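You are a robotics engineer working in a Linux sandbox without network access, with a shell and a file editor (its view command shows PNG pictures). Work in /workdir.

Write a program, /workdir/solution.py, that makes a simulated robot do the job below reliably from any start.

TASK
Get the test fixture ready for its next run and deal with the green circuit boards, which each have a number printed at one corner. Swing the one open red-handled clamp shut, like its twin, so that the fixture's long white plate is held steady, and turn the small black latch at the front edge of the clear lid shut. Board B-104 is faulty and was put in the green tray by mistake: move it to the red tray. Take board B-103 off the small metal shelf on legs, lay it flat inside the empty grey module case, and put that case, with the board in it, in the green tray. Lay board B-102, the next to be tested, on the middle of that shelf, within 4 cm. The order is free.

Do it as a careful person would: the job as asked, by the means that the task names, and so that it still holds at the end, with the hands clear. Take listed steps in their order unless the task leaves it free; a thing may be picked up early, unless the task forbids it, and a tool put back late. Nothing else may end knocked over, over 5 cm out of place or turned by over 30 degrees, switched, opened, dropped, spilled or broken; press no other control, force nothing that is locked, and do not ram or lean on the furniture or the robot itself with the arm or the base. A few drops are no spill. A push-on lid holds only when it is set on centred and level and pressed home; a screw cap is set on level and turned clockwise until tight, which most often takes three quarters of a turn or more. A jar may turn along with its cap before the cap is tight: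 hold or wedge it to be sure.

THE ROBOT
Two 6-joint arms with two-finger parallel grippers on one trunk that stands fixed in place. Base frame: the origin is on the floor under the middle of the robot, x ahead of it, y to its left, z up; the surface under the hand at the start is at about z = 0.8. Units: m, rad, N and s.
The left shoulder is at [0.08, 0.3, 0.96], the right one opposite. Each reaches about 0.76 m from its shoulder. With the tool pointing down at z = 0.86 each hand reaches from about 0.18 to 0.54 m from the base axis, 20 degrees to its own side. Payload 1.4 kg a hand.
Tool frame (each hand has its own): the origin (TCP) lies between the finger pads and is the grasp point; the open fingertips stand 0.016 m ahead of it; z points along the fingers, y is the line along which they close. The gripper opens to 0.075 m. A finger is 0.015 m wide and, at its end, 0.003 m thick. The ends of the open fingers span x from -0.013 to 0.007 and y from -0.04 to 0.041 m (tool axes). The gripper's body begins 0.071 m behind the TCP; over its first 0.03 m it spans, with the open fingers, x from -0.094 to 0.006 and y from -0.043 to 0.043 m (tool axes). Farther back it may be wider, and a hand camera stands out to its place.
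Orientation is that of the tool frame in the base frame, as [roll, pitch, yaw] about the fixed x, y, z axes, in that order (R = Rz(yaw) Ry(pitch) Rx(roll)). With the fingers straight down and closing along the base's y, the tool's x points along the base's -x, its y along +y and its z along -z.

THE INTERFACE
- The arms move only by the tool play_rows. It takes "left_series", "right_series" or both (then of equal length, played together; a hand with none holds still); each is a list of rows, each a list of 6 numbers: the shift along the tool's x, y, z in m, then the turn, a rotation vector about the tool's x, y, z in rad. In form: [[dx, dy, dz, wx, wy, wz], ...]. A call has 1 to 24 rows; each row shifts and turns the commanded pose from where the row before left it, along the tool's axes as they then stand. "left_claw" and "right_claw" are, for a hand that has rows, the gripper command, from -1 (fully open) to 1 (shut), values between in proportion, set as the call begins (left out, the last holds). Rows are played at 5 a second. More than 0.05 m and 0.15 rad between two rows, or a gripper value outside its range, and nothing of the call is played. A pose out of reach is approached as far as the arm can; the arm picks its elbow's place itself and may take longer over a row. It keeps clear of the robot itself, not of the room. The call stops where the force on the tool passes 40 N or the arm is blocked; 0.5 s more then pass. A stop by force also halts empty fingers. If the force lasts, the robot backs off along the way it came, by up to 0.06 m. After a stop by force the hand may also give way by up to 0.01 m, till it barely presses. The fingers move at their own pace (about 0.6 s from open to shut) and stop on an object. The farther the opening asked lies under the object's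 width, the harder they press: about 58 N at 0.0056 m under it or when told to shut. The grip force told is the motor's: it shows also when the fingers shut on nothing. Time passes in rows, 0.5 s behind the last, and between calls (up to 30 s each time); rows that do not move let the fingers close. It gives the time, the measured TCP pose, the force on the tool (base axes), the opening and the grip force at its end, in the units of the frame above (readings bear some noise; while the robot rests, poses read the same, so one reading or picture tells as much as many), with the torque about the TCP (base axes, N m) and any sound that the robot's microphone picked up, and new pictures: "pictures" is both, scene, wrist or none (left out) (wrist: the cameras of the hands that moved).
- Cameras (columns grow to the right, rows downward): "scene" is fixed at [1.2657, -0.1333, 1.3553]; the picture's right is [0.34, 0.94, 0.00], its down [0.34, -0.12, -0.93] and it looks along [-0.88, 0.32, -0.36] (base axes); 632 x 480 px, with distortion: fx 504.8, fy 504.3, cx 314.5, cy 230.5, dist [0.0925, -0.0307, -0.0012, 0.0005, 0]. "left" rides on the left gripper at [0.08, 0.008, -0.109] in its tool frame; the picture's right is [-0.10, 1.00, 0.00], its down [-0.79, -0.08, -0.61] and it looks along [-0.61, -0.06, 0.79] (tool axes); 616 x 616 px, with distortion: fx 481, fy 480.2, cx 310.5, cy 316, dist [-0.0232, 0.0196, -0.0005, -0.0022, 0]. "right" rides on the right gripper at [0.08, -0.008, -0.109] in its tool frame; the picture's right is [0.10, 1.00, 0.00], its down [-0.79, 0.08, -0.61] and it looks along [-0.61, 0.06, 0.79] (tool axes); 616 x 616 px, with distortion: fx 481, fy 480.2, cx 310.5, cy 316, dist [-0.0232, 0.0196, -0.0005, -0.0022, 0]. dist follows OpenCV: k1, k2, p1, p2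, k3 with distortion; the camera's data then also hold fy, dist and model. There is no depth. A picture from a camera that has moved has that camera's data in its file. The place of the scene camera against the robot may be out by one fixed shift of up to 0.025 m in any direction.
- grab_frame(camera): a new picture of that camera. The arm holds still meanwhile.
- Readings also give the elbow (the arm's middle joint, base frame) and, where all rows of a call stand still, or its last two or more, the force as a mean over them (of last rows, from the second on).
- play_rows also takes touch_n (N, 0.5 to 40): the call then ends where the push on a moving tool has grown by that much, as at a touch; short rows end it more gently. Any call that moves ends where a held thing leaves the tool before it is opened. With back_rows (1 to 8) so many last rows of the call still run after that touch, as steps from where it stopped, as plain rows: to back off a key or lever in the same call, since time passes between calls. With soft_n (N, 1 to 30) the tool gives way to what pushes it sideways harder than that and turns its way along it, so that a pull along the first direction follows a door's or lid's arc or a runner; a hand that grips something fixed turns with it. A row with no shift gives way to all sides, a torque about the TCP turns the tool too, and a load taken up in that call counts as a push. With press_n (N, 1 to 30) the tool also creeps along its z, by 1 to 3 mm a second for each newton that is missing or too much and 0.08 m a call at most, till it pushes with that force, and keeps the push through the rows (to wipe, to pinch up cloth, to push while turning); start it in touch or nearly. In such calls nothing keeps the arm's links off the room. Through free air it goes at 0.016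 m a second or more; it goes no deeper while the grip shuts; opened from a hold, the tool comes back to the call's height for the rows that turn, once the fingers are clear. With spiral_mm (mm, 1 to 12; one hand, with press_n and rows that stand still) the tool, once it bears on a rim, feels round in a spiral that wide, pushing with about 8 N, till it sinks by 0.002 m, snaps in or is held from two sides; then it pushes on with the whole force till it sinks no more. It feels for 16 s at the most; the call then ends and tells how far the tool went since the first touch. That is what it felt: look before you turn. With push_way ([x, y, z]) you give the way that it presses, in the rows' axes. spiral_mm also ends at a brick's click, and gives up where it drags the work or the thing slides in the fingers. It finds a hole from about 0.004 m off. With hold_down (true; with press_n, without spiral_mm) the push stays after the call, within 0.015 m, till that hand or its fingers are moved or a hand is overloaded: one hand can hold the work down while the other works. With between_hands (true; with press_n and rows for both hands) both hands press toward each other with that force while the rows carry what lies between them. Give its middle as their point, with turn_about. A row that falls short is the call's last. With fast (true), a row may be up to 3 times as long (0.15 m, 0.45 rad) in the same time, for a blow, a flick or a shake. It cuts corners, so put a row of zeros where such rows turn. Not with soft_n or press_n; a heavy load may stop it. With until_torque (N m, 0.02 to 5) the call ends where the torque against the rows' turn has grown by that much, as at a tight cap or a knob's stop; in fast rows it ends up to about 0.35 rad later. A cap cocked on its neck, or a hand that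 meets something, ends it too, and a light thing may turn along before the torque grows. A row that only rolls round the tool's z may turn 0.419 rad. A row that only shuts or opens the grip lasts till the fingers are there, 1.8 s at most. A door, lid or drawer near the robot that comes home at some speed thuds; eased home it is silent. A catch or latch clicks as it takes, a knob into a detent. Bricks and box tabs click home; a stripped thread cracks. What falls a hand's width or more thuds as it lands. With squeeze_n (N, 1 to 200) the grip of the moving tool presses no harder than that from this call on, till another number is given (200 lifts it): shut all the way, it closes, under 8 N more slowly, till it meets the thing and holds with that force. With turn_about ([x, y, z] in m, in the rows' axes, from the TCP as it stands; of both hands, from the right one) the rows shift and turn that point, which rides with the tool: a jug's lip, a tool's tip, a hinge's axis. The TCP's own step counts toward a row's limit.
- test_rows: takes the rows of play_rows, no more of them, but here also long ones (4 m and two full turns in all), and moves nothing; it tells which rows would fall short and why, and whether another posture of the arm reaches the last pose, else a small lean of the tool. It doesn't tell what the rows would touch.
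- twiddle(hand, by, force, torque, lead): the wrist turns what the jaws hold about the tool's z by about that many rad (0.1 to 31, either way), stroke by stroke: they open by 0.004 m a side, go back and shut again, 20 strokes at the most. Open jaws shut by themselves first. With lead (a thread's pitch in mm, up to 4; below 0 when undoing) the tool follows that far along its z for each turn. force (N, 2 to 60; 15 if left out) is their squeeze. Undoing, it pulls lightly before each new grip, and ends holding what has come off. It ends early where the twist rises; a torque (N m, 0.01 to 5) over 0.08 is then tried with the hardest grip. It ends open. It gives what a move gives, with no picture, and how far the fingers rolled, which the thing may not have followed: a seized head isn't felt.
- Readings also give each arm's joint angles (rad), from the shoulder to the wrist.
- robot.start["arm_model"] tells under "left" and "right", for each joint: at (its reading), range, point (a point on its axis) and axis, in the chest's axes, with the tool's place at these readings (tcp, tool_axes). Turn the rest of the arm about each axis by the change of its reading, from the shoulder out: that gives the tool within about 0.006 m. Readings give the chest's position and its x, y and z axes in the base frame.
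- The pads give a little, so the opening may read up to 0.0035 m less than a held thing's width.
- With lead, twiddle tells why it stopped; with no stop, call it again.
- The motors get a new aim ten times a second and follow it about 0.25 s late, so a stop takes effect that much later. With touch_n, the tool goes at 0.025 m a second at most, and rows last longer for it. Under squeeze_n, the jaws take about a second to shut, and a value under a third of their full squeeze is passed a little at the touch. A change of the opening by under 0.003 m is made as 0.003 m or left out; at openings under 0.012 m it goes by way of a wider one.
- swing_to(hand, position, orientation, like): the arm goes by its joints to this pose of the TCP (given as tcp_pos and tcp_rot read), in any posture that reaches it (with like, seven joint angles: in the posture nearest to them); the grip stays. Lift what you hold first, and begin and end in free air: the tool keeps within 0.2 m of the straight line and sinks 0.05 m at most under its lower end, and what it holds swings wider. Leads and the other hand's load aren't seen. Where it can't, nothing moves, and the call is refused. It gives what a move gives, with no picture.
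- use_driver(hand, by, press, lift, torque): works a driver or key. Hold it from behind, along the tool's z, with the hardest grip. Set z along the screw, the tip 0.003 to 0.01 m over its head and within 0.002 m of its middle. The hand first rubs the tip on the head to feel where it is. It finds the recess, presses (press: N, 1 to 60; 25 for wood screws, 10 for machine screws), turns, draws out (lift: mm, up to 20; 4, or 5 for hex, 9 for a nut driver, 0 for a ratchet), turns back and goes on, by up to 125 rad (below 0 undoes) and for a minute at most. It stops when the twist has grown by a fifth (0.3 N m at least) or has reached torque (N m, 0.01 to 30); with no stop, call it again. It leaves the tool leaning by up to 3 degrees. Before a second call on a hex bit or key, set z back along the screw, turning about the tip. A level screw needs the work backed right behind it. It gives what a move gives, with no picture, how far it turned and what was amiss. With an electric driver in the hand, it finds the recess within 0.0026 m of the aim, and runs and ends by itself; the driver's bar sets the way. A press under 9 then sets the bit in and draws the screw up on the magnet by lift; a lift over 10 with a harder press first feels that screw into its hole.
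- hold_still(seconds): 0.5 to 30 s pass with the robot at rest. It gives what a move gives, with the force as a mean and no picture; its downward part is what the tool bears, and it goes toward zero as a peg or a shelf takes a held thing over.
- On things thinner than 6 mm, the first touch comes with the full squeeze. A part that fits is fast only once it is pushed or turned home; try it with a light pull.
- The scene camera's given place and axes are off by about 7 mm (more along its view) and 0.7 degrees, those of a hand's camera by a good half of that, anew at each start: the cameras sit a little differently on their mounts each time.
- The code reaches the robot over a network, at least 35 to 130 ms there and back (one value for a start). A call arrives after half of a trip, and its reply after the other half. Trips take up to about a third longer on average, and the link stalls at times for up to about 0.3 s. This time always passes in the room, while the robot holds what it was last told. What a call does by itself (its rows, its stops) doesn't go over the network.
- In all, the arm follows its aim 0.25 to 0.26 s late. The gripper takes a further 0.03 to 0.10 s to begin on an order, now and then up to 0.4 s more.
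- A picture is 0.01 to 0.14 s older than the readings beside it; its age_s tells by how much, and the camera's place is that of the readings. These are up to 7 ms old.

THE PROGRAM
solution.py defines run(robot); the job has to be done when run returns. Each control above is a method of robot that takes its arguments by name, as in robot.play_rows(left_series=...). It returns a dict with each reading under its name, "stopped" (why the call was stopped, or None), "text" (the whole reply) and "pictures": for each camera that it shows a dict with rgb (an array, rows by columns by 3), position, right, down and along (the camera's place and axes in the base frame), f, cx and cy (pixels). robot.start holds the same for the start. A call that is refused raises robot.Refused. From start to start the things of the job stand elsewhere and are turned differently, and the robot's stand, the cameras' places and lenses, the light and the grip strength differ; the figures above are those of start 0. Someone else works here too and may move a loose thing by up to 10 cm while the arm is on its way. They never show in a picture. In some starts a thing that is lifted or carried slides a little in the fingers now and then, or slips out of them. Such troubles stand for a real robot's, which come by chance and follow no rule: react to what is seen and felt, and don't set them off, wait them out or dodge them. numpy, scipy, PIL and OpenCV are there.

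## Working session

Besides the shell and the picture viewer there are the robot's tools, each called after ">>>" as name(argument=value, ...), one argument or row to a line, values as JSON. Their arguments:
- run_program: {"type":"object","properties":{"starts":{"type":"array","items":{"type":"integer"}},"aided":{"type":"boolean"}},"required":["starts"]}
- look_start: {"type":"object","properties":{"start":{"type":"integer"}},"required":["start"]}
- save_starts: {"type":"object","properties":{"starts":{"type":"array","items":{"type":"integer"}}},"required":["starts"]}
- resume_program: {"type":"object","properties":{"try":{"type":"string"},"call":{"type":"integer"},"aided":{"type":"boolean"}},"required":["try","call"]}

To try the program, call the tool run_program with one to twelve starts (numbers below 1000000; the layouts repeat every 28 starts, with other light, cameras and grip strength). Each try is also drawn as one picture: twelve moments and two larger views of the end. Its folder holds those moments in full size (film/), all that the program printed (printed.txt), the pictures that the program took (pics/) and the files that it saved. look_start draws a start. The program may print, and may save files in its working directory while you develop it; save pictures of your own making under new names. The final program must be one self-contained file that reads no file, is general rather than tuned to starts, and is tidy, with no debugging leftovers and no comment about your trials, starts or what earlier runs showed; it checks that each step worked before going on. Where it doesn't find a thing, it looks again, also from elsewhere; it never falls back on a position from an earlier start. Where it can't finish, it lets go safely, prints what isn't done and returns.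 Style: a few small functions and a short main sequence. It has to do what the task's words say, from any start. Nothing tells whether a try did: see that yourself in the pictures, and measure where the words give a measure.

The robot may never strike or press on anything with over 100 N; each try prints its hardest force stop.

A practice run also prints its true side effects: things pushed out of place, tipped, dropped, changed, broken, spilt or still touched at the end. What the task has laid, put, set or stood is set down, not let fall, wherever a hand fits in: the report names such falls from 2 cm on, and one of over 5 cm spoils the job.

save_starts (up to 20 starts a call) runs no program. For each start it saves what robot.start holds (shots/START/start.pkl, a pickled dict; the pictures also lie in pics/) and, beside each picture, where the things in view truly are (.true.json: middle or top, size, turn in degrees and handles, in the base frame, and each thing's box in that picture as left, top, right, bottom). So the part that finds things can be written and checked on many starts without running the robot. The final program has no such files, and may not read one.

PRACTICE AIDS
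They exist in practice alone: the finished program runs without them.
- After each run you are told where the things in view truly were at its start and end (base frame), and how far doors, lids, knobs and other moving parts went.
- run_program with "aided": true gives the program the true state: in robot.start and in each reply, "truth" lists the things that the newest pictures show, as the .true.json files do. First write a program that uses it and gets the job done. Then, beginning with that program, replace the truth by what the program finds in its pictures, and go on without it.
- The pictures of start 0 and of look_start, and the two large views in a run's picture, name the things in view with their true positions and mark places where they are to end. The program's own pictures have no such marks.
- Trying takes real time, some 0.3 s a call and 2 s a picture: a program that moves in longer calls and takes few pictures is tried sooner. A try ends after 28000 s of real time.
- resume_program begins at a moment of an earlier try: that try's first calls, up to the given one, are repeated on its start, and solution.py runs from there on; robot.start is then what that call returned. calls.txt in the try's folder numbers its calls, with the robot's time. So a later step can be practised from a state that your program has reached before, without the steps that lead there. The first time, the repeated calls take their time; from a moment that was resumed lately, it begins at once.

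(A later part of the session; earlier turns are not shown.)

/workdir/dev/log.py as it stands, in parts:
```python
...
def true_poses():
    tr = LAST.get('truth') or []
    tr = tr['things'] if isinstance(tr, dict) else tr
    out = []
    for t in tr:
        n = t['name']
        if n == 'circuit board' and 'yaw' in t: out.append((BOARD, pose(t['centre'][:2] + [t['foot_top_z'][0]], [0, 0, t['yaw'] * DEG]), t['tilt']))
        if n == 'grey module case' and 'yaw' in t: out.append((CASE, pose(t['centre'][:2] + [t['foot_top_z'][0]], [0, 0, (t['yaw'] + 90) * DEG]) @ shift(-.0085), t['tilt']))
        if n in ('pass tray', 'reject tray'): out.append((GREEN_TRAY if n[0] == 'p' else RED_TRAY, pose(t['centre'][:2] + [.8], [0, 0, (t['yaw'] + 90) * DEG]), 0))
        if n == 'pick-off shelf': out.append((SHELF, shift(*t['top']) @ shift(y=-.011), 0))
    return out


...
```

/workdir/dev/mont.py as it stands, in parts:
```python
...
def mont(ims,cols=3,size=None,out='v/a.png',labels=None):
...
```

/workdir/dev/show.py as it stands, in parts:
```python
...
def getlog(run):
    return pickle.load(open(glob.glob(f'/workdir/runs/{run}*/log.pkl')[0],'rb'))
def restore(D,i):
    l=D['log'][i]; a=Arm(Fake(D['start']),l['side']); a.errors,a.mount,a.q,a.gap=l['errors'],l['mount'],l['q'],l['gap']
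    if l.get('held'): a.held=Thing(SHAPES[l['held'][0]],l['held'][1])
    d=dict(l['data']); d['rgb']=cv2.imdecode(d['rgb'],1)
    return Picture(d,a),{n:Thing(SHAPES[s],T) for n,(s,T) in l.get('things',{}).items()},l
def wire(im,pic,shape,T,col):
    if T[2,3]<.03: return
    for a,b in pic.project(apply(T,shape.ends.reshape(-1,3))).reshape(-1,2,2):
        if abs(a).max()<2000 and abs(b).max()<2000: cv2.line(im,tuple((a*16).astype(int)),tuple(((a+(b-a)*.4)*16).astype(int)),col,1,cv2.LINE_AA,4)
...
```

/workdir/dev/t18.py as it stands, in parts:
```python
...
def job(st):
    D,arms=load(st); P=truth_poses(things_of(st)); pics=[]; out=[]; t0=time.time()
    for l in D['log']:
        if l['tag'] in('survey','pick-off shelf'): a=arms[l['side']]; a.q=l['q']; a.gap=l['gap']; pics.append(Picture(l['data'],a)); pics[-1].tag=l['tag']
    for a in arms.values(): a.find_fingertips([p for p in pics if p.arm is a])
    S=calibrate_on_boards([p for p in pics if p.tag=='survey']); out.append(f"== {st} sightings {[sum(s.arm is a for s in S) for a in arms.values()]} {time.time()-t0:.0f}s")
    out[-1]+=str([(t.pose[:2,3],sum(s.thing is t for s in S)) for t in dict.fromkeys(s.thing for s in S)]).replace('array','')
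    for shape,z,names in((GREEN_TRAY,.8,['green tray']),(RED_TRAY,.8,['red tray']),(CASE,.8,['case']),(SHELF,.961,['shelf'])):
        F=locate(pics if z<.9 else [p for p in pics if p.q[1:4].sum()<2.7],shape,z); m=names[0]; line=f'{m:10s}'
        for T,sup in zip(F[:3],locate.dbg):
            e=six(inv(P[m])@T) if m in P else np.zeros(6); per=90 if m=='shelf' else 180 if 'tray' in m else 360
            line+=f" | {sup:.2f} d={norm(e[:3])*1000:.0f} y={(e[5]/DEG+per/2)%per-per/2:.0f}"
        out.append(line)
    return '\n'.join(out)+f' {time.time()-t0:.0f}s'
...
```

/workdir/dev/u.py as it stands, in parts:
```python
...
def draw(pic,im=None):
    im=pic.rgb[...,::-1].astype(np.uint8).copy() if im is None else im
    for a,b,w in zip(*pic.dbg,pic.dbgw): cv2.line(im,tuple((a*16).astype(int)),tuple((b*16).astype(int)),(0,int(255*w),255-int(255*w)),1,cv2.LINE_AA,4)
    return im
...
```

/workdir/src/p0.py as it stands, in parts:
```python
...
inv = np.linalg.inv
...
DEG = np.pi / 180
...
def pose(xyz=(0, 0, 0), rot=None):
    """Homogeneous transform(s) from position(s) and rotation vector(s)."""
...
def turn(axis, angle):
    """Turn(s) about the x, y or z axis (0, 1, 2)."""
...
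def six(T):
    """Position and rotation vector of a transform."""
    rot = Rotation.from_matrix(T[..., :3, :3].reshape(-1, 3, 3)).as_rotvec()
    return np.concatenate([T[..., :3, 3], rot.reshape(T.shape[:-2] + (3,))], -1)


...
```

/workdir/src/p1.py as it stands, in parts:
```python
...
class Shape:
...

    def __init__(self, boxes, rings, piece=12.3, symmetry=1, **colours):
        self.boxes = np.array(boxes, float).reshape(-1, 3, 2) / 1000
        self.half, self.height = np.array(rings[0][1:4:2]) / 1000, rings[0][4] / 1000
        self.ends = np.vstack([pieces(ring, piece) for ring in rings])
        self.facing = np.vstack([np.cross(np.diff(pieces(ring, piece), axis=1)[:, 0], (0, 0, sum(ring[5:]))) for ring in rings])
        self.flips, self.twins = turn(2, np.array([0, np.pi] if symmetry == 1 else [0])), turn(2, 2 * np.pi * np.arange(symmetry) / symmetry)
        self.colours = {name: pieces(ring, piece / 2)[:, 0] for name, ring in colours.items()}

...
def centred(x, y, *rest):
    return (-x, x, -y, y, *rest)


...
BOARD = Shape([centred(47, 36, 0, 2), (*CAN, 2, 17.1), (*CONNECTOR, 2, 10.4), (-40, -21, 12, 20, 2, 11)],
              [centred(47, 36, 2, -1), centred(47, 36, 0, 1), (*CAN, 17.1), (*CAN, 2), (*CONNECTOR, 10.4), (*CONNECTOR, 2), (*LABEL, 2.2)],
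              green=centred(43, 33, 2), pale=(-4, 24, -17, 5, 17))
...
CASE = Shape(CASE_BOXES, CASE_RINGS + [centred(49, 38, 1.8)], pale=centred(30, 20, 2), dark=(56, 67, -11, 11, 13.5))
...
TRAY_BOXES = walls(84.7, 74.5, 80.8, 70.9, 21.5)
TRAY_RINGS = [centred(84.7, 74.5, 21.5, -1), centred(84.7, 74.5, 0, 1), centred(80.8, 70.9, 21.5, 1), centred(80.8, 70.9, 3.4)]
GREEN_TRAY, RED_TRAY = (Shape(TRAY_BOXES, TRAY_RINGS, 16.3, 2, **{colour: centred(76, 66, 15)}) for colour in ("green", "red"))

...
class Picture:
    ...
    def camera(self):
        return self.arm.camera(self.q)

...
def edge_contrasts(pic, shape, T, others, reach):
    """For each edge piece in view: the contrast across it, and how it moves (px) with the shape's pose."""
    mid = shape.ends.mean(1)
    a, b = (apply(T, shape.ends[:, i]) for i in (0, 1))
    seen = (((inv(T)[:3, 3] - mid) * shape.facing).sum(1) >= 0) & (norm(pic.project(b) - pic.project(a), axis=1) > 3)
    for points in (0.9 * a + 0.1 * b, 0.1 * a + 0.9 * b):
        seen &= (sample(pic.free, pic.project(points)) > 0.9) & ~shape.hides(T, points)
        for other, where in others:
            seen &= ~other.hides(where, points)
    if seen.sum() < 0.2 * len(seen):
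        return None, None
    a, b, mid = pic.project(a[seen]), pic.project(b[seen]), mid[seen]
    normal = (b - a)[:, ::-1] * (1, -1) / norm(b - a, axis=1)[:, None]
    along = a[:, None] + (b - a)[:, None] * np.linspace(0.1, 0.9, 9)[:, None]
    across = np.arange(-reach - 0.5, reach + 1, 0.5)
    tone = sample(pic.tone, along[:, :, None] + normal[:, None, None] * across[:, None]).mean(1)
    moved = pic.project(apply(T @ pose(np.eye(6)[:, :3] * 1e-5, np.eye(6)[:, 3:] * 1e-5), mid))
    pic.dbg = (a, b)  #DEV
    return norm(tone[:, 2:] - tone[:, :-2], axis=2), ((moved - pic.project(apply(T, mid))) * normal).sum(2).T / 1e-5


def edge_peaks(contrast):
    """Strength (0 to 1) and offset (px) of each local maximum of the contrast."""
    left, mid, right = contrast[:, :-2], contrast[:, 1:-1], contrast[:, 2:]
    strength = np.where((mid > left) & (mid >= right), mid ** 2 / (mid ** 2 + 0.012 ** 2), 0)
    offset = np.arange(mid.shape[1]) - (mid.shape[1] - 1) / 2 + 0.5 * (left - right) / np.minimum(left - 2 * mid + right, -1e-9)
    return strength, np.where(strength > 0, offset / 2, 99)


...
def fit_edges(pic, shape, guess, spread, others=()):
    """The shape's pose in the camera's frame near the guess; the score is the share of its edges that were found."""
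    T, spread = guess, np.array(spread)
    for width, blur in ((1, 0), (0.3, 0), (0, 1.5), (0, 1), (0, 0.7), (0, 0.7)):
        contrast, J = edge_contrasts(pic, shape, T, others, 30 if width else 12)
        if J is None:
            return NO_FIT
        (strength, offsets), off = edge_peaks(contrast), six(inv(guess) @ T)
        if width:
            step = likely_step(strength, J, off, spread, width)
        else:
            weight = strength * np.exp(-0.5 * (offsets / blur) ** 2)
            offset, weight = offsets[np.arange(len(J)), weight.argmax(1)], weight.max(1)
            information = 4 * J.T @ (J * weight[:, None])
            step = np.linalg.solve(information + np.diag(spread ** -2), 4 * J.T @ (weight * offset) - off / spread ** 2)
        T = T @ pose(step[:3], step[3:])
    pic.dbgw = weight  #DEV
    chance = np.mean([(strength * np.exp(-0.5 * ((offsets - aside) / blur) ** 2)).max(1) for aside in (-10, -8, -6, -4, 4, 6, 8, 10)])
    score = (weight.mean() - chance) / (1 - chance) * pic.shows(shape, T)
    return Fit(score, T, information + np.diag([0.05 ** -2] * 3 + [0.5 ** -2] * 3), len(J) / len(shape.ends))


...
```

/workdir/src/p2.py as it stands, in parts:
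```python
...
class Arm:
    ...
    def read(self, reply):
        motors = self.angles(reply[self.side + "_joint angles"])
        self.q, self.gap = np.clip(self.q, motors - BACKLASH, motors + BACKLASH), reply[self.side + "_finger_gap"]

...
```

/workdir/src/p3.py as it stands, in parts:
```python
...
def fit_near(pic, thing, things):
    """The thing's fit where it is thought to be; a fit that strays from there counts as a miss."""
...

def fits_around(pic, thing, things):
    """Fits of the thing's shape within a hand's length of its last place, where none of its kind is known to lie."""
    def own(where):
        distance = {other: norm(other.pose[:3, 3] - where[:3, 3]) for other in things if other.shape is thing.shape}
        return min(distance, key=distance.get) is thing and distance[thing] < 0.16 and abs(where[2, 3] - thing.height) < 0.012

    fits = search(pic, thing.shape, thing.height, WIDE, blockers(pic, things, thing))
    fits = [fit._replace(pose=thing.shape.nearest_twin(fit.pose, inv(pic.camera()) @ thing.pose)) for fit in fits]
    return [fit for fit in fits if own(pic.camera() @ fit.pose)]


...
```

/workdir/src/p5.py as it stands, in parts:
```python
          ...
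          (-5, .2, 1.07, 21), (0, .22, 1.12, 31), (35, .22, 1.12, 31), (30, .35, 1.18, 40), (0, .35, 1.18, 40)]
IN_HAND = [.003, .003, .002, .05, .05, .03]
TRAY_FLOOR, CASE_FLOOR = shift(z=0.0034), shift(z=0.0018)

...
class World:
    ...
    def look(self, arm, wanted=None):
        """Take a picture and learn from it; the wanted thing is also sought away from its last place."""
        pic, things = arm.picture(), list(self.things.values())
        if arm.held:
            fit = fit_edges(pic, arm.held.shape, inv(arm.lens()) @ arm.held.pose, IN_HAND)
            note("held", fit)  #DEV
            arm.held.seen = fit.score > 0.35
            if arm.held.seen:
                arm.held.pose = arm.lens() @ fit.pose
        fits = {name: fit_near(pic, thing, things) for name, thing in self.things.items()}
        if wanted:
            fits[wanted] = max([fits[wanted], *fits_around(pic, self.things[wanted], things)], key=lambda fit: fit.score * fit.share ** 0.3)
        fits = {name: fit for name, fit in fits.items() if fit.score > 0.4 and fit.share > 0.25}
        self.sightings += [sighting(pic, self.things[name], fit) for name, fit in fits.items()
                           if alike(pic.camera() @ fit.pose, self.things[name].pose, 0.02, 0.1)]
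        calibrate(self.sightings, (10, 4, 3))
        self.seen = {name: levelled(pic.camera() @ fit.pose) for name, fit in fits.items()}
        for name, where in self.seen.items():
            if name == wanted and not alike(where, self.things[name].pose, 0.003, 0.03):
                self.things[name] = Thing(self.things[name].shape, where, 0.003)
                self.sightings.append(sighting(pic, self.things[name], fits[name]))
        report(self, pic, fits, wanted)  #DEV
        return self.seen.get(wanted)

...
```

View /workdir/v/a.png

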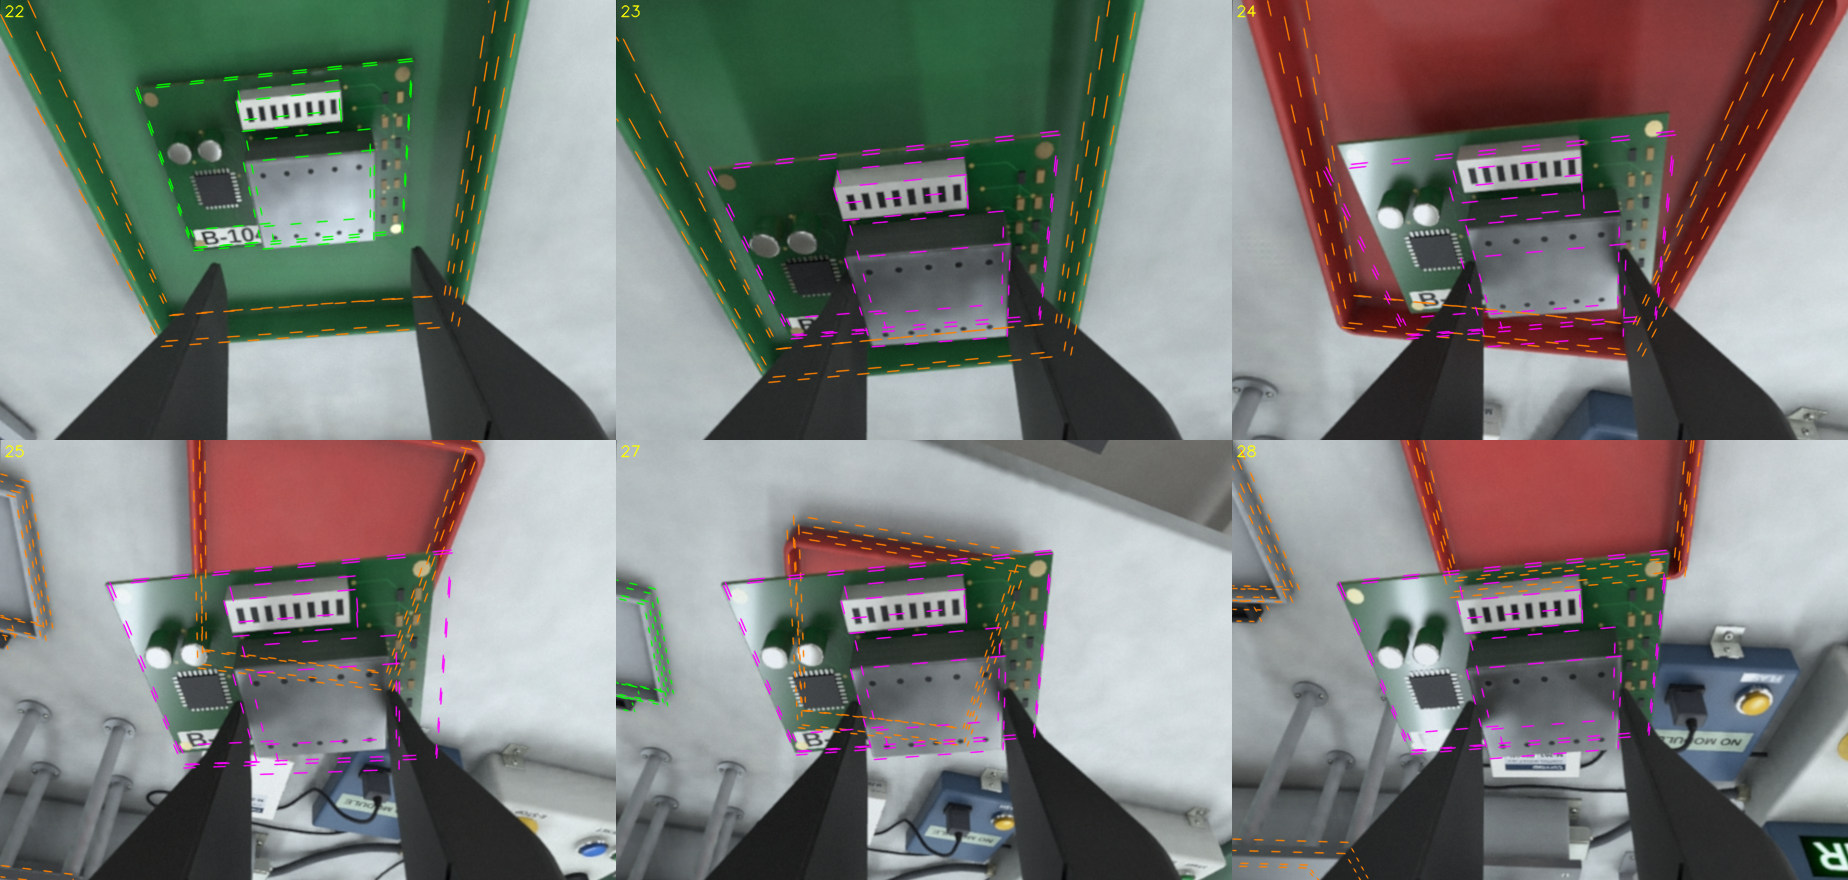

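```bash
cd /workdir; cat > dev/t22.py <<'EOF'
from show import *
D=getlog('006'); ims=[]
for i in (21,22):
    pic,things,l=restore(D,i); im=pic.rgb[...,::-1].astype(np.uint8).copy()
    T=l['fits']['B-104'][1]@inv(TRAY_FLOOR)@turn(2,np.pi/2)
    wire(im,pic,GREEN_TRAY,T,(0,128,255)); ims.append(im[:360])
print([t for t in D['log'][21]['truth']['things'] if 'tray' in t['name']] if isinstance(D['log'][21]['truth'],dict) else [t for t in D['log'][21]['truth'] if 'tray' in t['name']])
pic,things,l=restore(D,20); im=pic.rgb[...,::-1].astype(np.uint8).copy(); wire(im,pic,RED_TRAY,l['fits']['red tray'][1],(0,255,255)); ims.append(im[:360]); ims.append(pic.rgb[:360,:,::-1].astype(np.uint8))
mont(ims,2,size=(924,540))
EOF
./py dev/t22.py
```

```text
[{'name': 'green tray', 'top': [0.4, -0.03, 0.803], 'size': [0.138, 0.158], 'yaw': 90.0}, {'name': 'pass tray', 'centre': [0.4, -0.03, 0.811], 'size': [0.15, 0.17, 0.022], 'yaw': 90.0, 'tilt': 0, 'foot_top_z': [0.8, 0.822]}, {'name': 'reject tray', 'centre': [0.339, 0.386, 0.811], 'size': [0.15, 0.17, 0.022], 'yaw': -81.0, 'tilt': 0, 'foot_top_z': [0.8, 0.822]}, {'name': 'board tray', 'centre': [0.57, -0.545, 0.811], 'size': [0.25, 0.2, 0.022], 'yaw': 90.0, 'tilt': 0, 'foot_top_z': [0.8, 0.822]}]
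```

View /workdir/v/a.png

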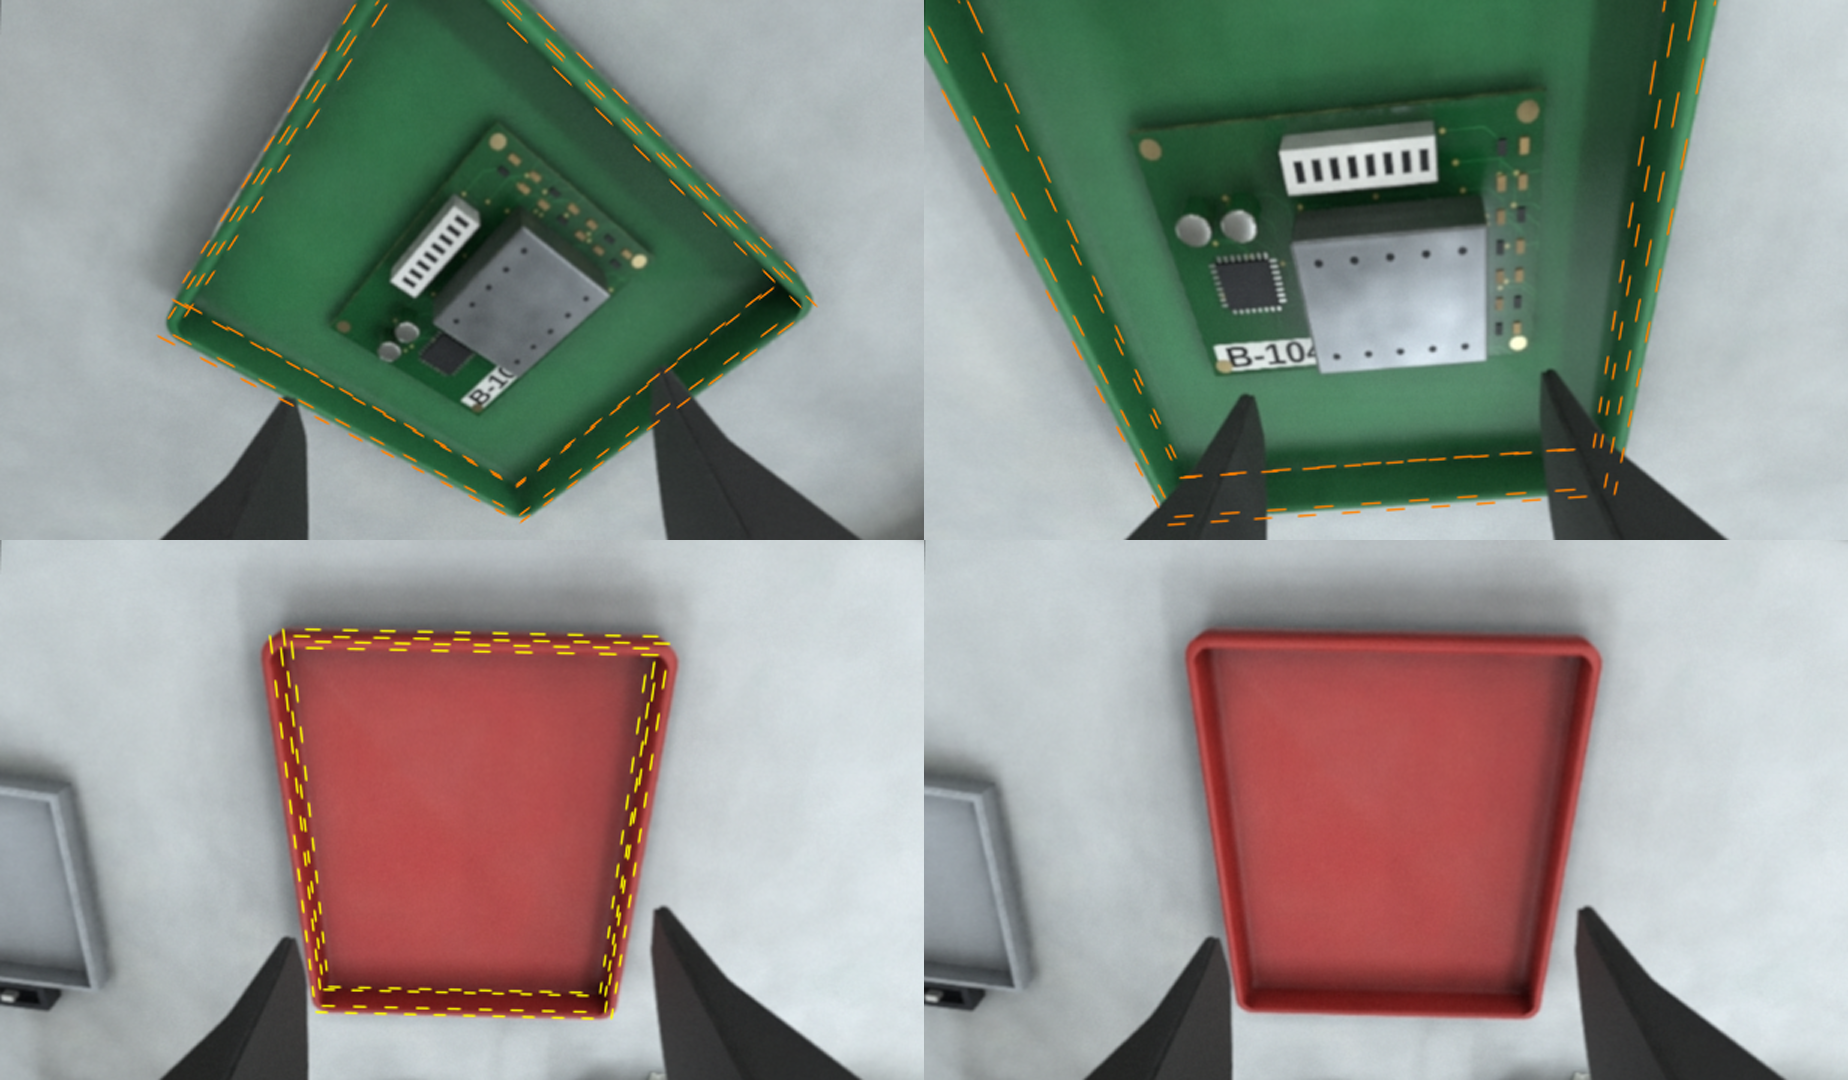

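```bash
cd /workdir; python3 - <<'EOF'
p='/workdir/src/p1.py'; s=open(p).read()
s=s.replace("piece=12.3, symmetry=1, **colours):","piece=12.3, symmetry=1, faint=0.012, **colours):")
s=s.replace("        self.boxes = np.array(boxes, float).reshape(-1, 3, 2) / 1000\n","        self.boxes, self.faint = np.array(boxes, float).reshape(-1, 3, 2) / 1000, faint\n")
s=s.replace("TRAY_RINGS = [centred(84.7, 74.5, 21.5, -1), centred(84.7, 74.5, 0, 1), centred(80.8, 70.9, 21.5, 1), centred(80.8, 70.9, 3.4)]","TRAY_RINGS = [centred(84.7, 74.5, 21, -1), centred(84.7, 74.5, 0.5, 1)]")
s=s.replace("TRAY_RINGS, 16.3, 2, **","TRAY_RINGS, 12.3, 2, 0.06, **")
s=s.replace("def edge_peaks(contrast):","def edge_peaks(contrast, faint):").replace("(mid ** 2 + 0.012 ** 2)","(mid ** 2 + faint ** 2)").replace("edge_peaks(contrast), six","edge_peaks(contrast, shape.faint), six")
s=s.replace("if seen.sum() < 0.2 * len(seen):","if seen.sum() < 0.13 * len(seen):")
open(p,'w').write(s)
p='/workdir/src/p3.py'; s=open(p).read()
s=s.replace('''def fits_around(''','''def fit_held(pic):
    """The held thing's fit; between the finger pads it can only slide and swivel."""
    held, lens = pic.arm.held, pic.arm.lens()
    across = np.abs(held.pose[1, :3])
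    spread = np.r_[0.004 - 0.003 * across, 0.012 + 0.06 * across]
    guesses = pose([(0, 0, 0), (0, 0, 0.008), (0, 0, 0.003), (0, 0, 0.003)], [(0, 0, 0), (0, 0, 0), (0, 0.15, 0), (0, -0.15, 0)]) @ held.pose
    return max((fit_edges(pic, held.shape, inv(lens) @ guess, spread) for guess in guesses), key=lambda fit: fit.score)


def fits_around(''')
open(p,'w').write(s)
p='/workdir/src/p5.py'; s=open(p).read()
s=s.replace("fit = fit_edges(pic, arm.held.shape, inv(arm.lens()) @ arm.held.pose, IN_HAND)","fit = fit_held(pic)").replace("IN_HAND = [.003, .003, .002, .05, .05, .03]\n","")
open(p,'w').write(s)
p='/workdir/dev/log.py'; s=open(p).read()
s=s.replace("(BOARD, pose(t['centre'][:2] + [t['foot_top_z'][0]]","(BOARD, pose(t['centre'][:2] + [t['centre'][2] - .009]").replace("(CASE, pose(t['centre'][:2] + [t['foot_top_z'][0]]","(CASE, pose(t['centre'][:2] + [t['centre'][2] - .0073]")
open(p,'w').write(s)
EOF
cat > dev/t23.py <<'EOF'
from show import *
D=getlog('006'); H=restore(D,23)[0].arm.held.pose
for i in range(20,43):
    pic,things,l=restore(D,i); line=f'{i} '
    if pic.arm.held:
        pic.arm.held.pose=H; f=fit_held(pic)
        if f.pose is not None:
            pic.arm.held.pose=pic.arm.lens()@f.pose; d=six(pic.arm.held.pose@inv(H)); line+=f'held {f.score:.2f} {(pic.arm.held.pose-H)[:3,3]*1000} {d[3:]/DEG}'
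    for n,t in things.items():
        if 'tray' in n:
            f=fit_near(pic,t,list(things.values()))
            if f.pose is not None: line+=f' | {n} {f.score:.2f}/{f.share:.2f} {(pic.camera()@f.pose)[:3,3]*1000}'
    print(line)
EOF
./py dev/t23.py; sed -i 's/locate(pics if z<.9/locate(pics if z<.9/' dev/t18.py; ./py dev/t18.py | grep -v "^case\|^shelf"
```

```text
20  | red tray 0.53/0.38 [339.72 382.14 792.49]
21  | green tray 0.56/0.19 [395.45 -43.18 800.38]
22  | green tray 0.68/0.16 [394.84 -36.08 802.14]
23 held 0.76 [-0.    0.   -0.01] [-0.01 -0.01 -0.01] | green tray 0.69/0.16 [394.84 -37.17 803.24]
24 held 0.71 [ 2.45  0.34 12.18] [ 0.17 -0.09  0.53] | red tray 0.42/0.17 [342.34 376.94 793.91]
25 held 0.64 [ 2.12  0.33 12.72] [ 0.05 -0.41  0.54]
26 held 0.62 [ 2.23  0.29 12.65] [0.01 0.43 0.64] | red tray 0.50/0.17 [339.61 386.94 796.94]
27 held 0.65 [ 2.08  0.36 12.68] [ 0.1  -0.61  0.51]
28 held 0.66 [ 2.24  0.16 12.7 ] [ 0.66 -0.11  0.63]
29 held 0.61 [ 2.21  0.27 12.79] [ 0.28 -0.04  0.44]
30 held 0.69 [ 1.92  0.36 12.16] [-0.42 -1.4   0.34]
31 held 0.62 [ 1.25  0.59 14.02] [-0.04 -1.62  0.66]
32 held 0.64 [ 2.06  0.26 12.62] [ 0.43 -0.46  0.48]
33 held 0.00 [ 2.53  0.15 12.5 ] [0.11 0.48 0.7 ] | green tray 0.52/0.17 [395.72 -37.33 800.01]
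34 held 0.60 [ 2.12  0.29 12.68] [ 0.47 -0.26  0.37]
35 held 0.00 [ 2.07  0.19 12.93] [ 0.56 -0.23  0.36] | green tray 0.26/0.19 [397.41 -37.48 797.43]
36 held 0.58 [ 1.97  0.27 12.36] [-0.01 -0.96  0.39]
37 held 0.66 [ 2.05  0.22 12.55] [ 0.48 -0.54  0.45]
38 held 0.66 [ 2.2   0.15 12.44] [0.02 0.12 0.62]
39 held 0.63 [ 2.08  0.25 12.57] [ 0.22 -0.35  0.42] | green tray 0.68/0.17 [397.28 -38.24 797.46]
40 held 0.00 [ 2.79  0.24 11.89] [-0.05  1.11  0.82] | green tray 0.48/0.17 [397.37 -37.3  796.94]
41 held 0.61 [ 2.12  0.26 12.94] [ 0.77 -0.2   0.39]
42 held 0.00 [ 2.07  0.35 12.87] [ 0.84 -0.37  0.16] | green tray 0.40/0.14 [399.71 -37.95 797.49]
== 1 sightings [8, 9] 6s[(([ 0.32, -0.  ]), 11), (([ 0.45, -0.18]), 6)]
green tray | 0.76 d=4 y=-0 | 0.11 d=574 y=90 | 0.05 d=663 y=-85
red tray   | 0.84 d=2 y=-1
== 2 sightings [3, 5] 6s[(([ 0.26, -0.14]), 6), (([ 0.4 , -0.33]), 2)]
green tray | 0.46 d=7 y=-0 | 0.07 d=583 y=0 | 0.06 d=848 y=1
red tray   | 0.49 d=0 y=0
== 3 sightings [0, 6] 5s[(([ 0.26, -0.23]), 4), (([ 0.39, -0.43]), 2)]
green tray | 0.22 d=7 y=-0 | 0.08 d=511 y=89 | 0.08 d=993 y=-89
red tray   | 0.42 d=0 y=0
== 4 sightings [5, 8] 5s[(([0.24, 0.15]), 8), (([ 0.62, -0.49]), 3), (([ 0.4 , -0.03]), 2)]
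green tray | 0.24 d=0 y=0
red tray   | 0.17 d=4 y=-0
== 8 sightings [6, 12] 5s[(([ 0.32, -0.  ]), 12), (([ 0.45, -0.18]), 6)]
green tray | 0.70 d=14 y=-0
red tray   | 0.56 d=6 y=-0
== 13 sightings [3, 4] 5s[(([ 0.25, -0.13]), 5), (([ 0.4 , -0.33]), 2)]
green tray | 0.27 d=4 y=1 | 0.11 d=448 y=-90 | 0.04 d=552 y=-25
red tray   | 0.92 d=0 y=0 | 0.02 d=0 y=0
== 35 sightings [2, 10] 5s[(([ 0.26, -0.04]), 8), (([ 0.4 , -0.23]), 3), (([ 0.41, -0.21]), 1)]
green tray | 0.78 d=3 y=-0
red tray   | 0.34 d=6 y=-1
== 44 sightings [6, 7] 6s[(([0.29, 0.16]), 11), (([ 0.61, -0.5 ]), 2)]
green tray | 0.31 d=0 y=0
red tray   | 0.09 d=6 y=-0
```

```bash
cd /workdir; cat > dev/t24.py <<'EOF'
from show import *
D=getlog('006'); ims=[]
for i,n in ((20,'red tray'),(24,'red tray'),(21,'green tray'),(22,'green tray')):
    pic,things,l=restore(D,i); f=fit_near(pic,things[n],list(things.values())); ims.append(draw(pic)[:360]); print(f.score,f.share,six(pic.camera()@f.pose)*1000)
mont(ims,2,size=(924,540))
EOF
./py dev/t24.py
```

```text
0.5278659655154475 0.37962962962962965 [339.72 382.14 792.49  -0.23   6.21 152.03]
0.4219492973745058 0.16666666666666666 [342.34 376.94 793.91  10.13 -59.43 184.07]
0.5570297719960717 0.19444444444444445 [  395.45   -43.18   800.38     0.28     2.4  -3139.84]
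0.6808919218032906 0.1574074074074074 [ 394.84  -36.08  802.14    6.88   -2.28 3141.35]
```

View /workdir/v/a.png

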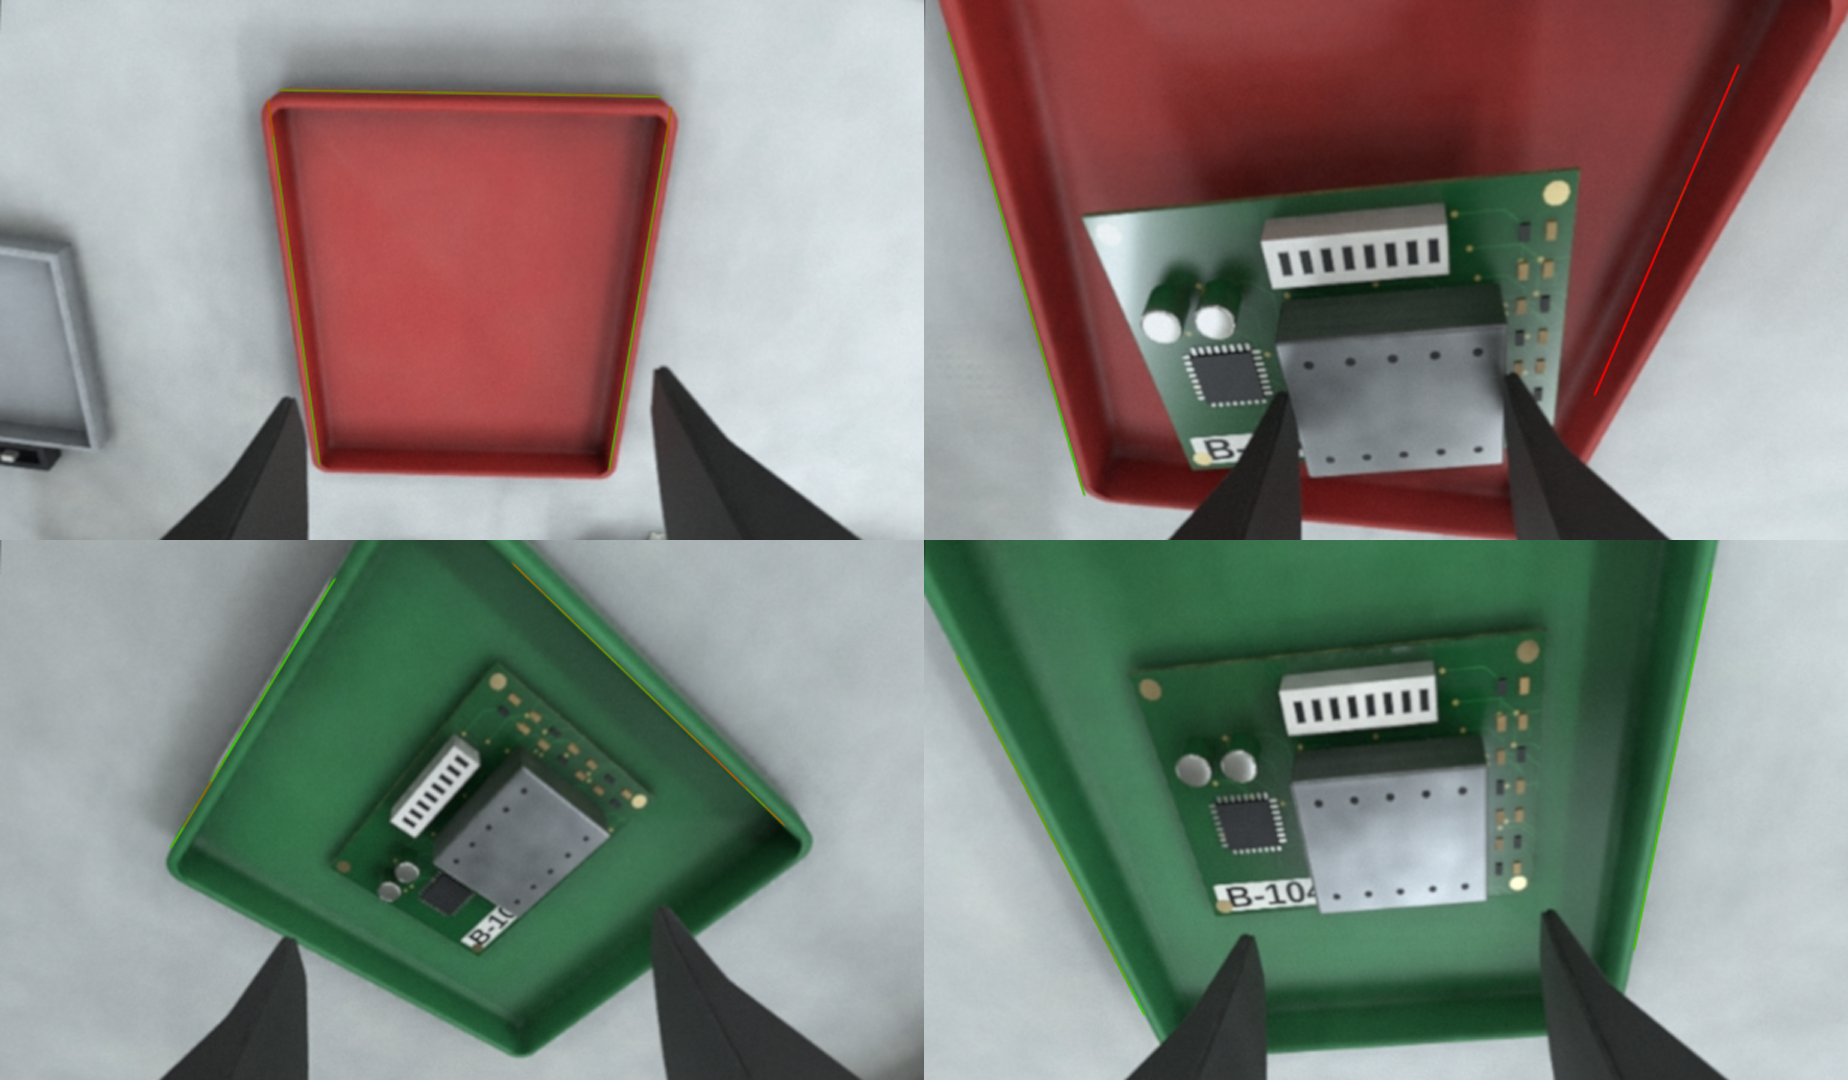

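```bash
cd /workdir; sed -i 's/TRAY_RINGS = .*/TRAY_RINGS = [centred(85, 75, 21.5, -1), centred(85, 75, 0, 1)]/' src/p1.py; ./py dev/t24.py;  ./py dev/t23.py | sed 's/held[^|]*//'; ./py dev/t18.py | grep -v "^case\|^shelf\|^=="
```

```text
0.5781486663721901 0.5 [339.33 383.78 797.11   8.09  -5.38 150.99]
0.47827252384864355 0.24074074074074073 [340.44 384.48 797.56  -1.67 -53.7  114.72]
0.6171723725173602 0.37962962962962965 [  395.84   -38.18   798.66    -3.46     7.77 -3139.41]
0.7307210688219923 0.21296296296296297 [ 394.8   -36.25  800.68    7.11   -7.31 3141.14]
20  | red tray 0.58/0.50 [339.33 383.78 797.11]
21  | green tray 0.62/0.38 [395.84 -38.18 798.66]
22  | green tray 0.73/0.21 [394.8  -36.25 800.68]
23 | green tray 0.73/0.20 [394.7  -37.31 801.83]
24 | red tray 0.48/0.24 [340.45 384.48 797.58]
25 
26 | red tray 0.51/0.17 [340.16 387.71 795.09]
27 
28 
29 | green tray 0.76/0.15 [394.78 -37.24 799.9 ] | red tray 0.69/0.14 [341.91 384.57 793.78]
30 
31 | green tray 0.65/0.20 [396.63 -35.38 799.2 ]
32 | green tray 0.52/0.15 [396.42 -35.17 799.98]
33 | green tray 0.52/0.17 [396.03 -38.27 798.7 ]
34 
35 | green tray 0.47/0.30 [397.92 -38.12 797.43]
36 | green tray 0.63/0.21 [395.8  -39.47 798.02]
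37 | green tray 0.53/0.16 [395.95 -35.24 797.02]
38 | green tray 0.48/0.21 [399.85 -38.21 798.74]
39 | green tray 0.68/0.17 [396.68 -39.07 797.5 ]
40 | green tray 0.56/0.26 [397.33 -38.99 799.82]
41 
42 | green tray 0.47/0.18 [398.51 -39.37 797.02]
green tray | 1.54 d=10 y=-0
red tray   | 1.34 d=3 y=-0 | 0.04 d=53 y=-1
green tray | 1.05 d=10 y=-0 | 0.05 d=583 y=0
red tray   | 1.46 d=0 y=0 | 0.03 d=0 y=0
green tray | 0.47 d=6 y=-1 | 0.17 d=982 y=-89 | 0.08 d=506 y=89
red tray   | 1.31 d=0 y=0 | 0.12 d=0 y=0
green tray | 1.11 d=0 y=0 | 0.06 d=0 y=0
red tray   | 0.50 d=4 y=-2
green tray | 1.21 d=5 y=0
red tray   | 1.13 d=6 y=0
green tray | 0.86 d=3 y=0 | 0.10 d=827 y=2
red tray   | 1.47 d=0 y=0
green tray | 1.43 d=4 y=-0
red tray   | 0.88 d=10 y=-1
green tray | 1.36 d=0 y=0 | 0.01 d=0 y=0
red tray   | 0.26 d=4 y=-1
```

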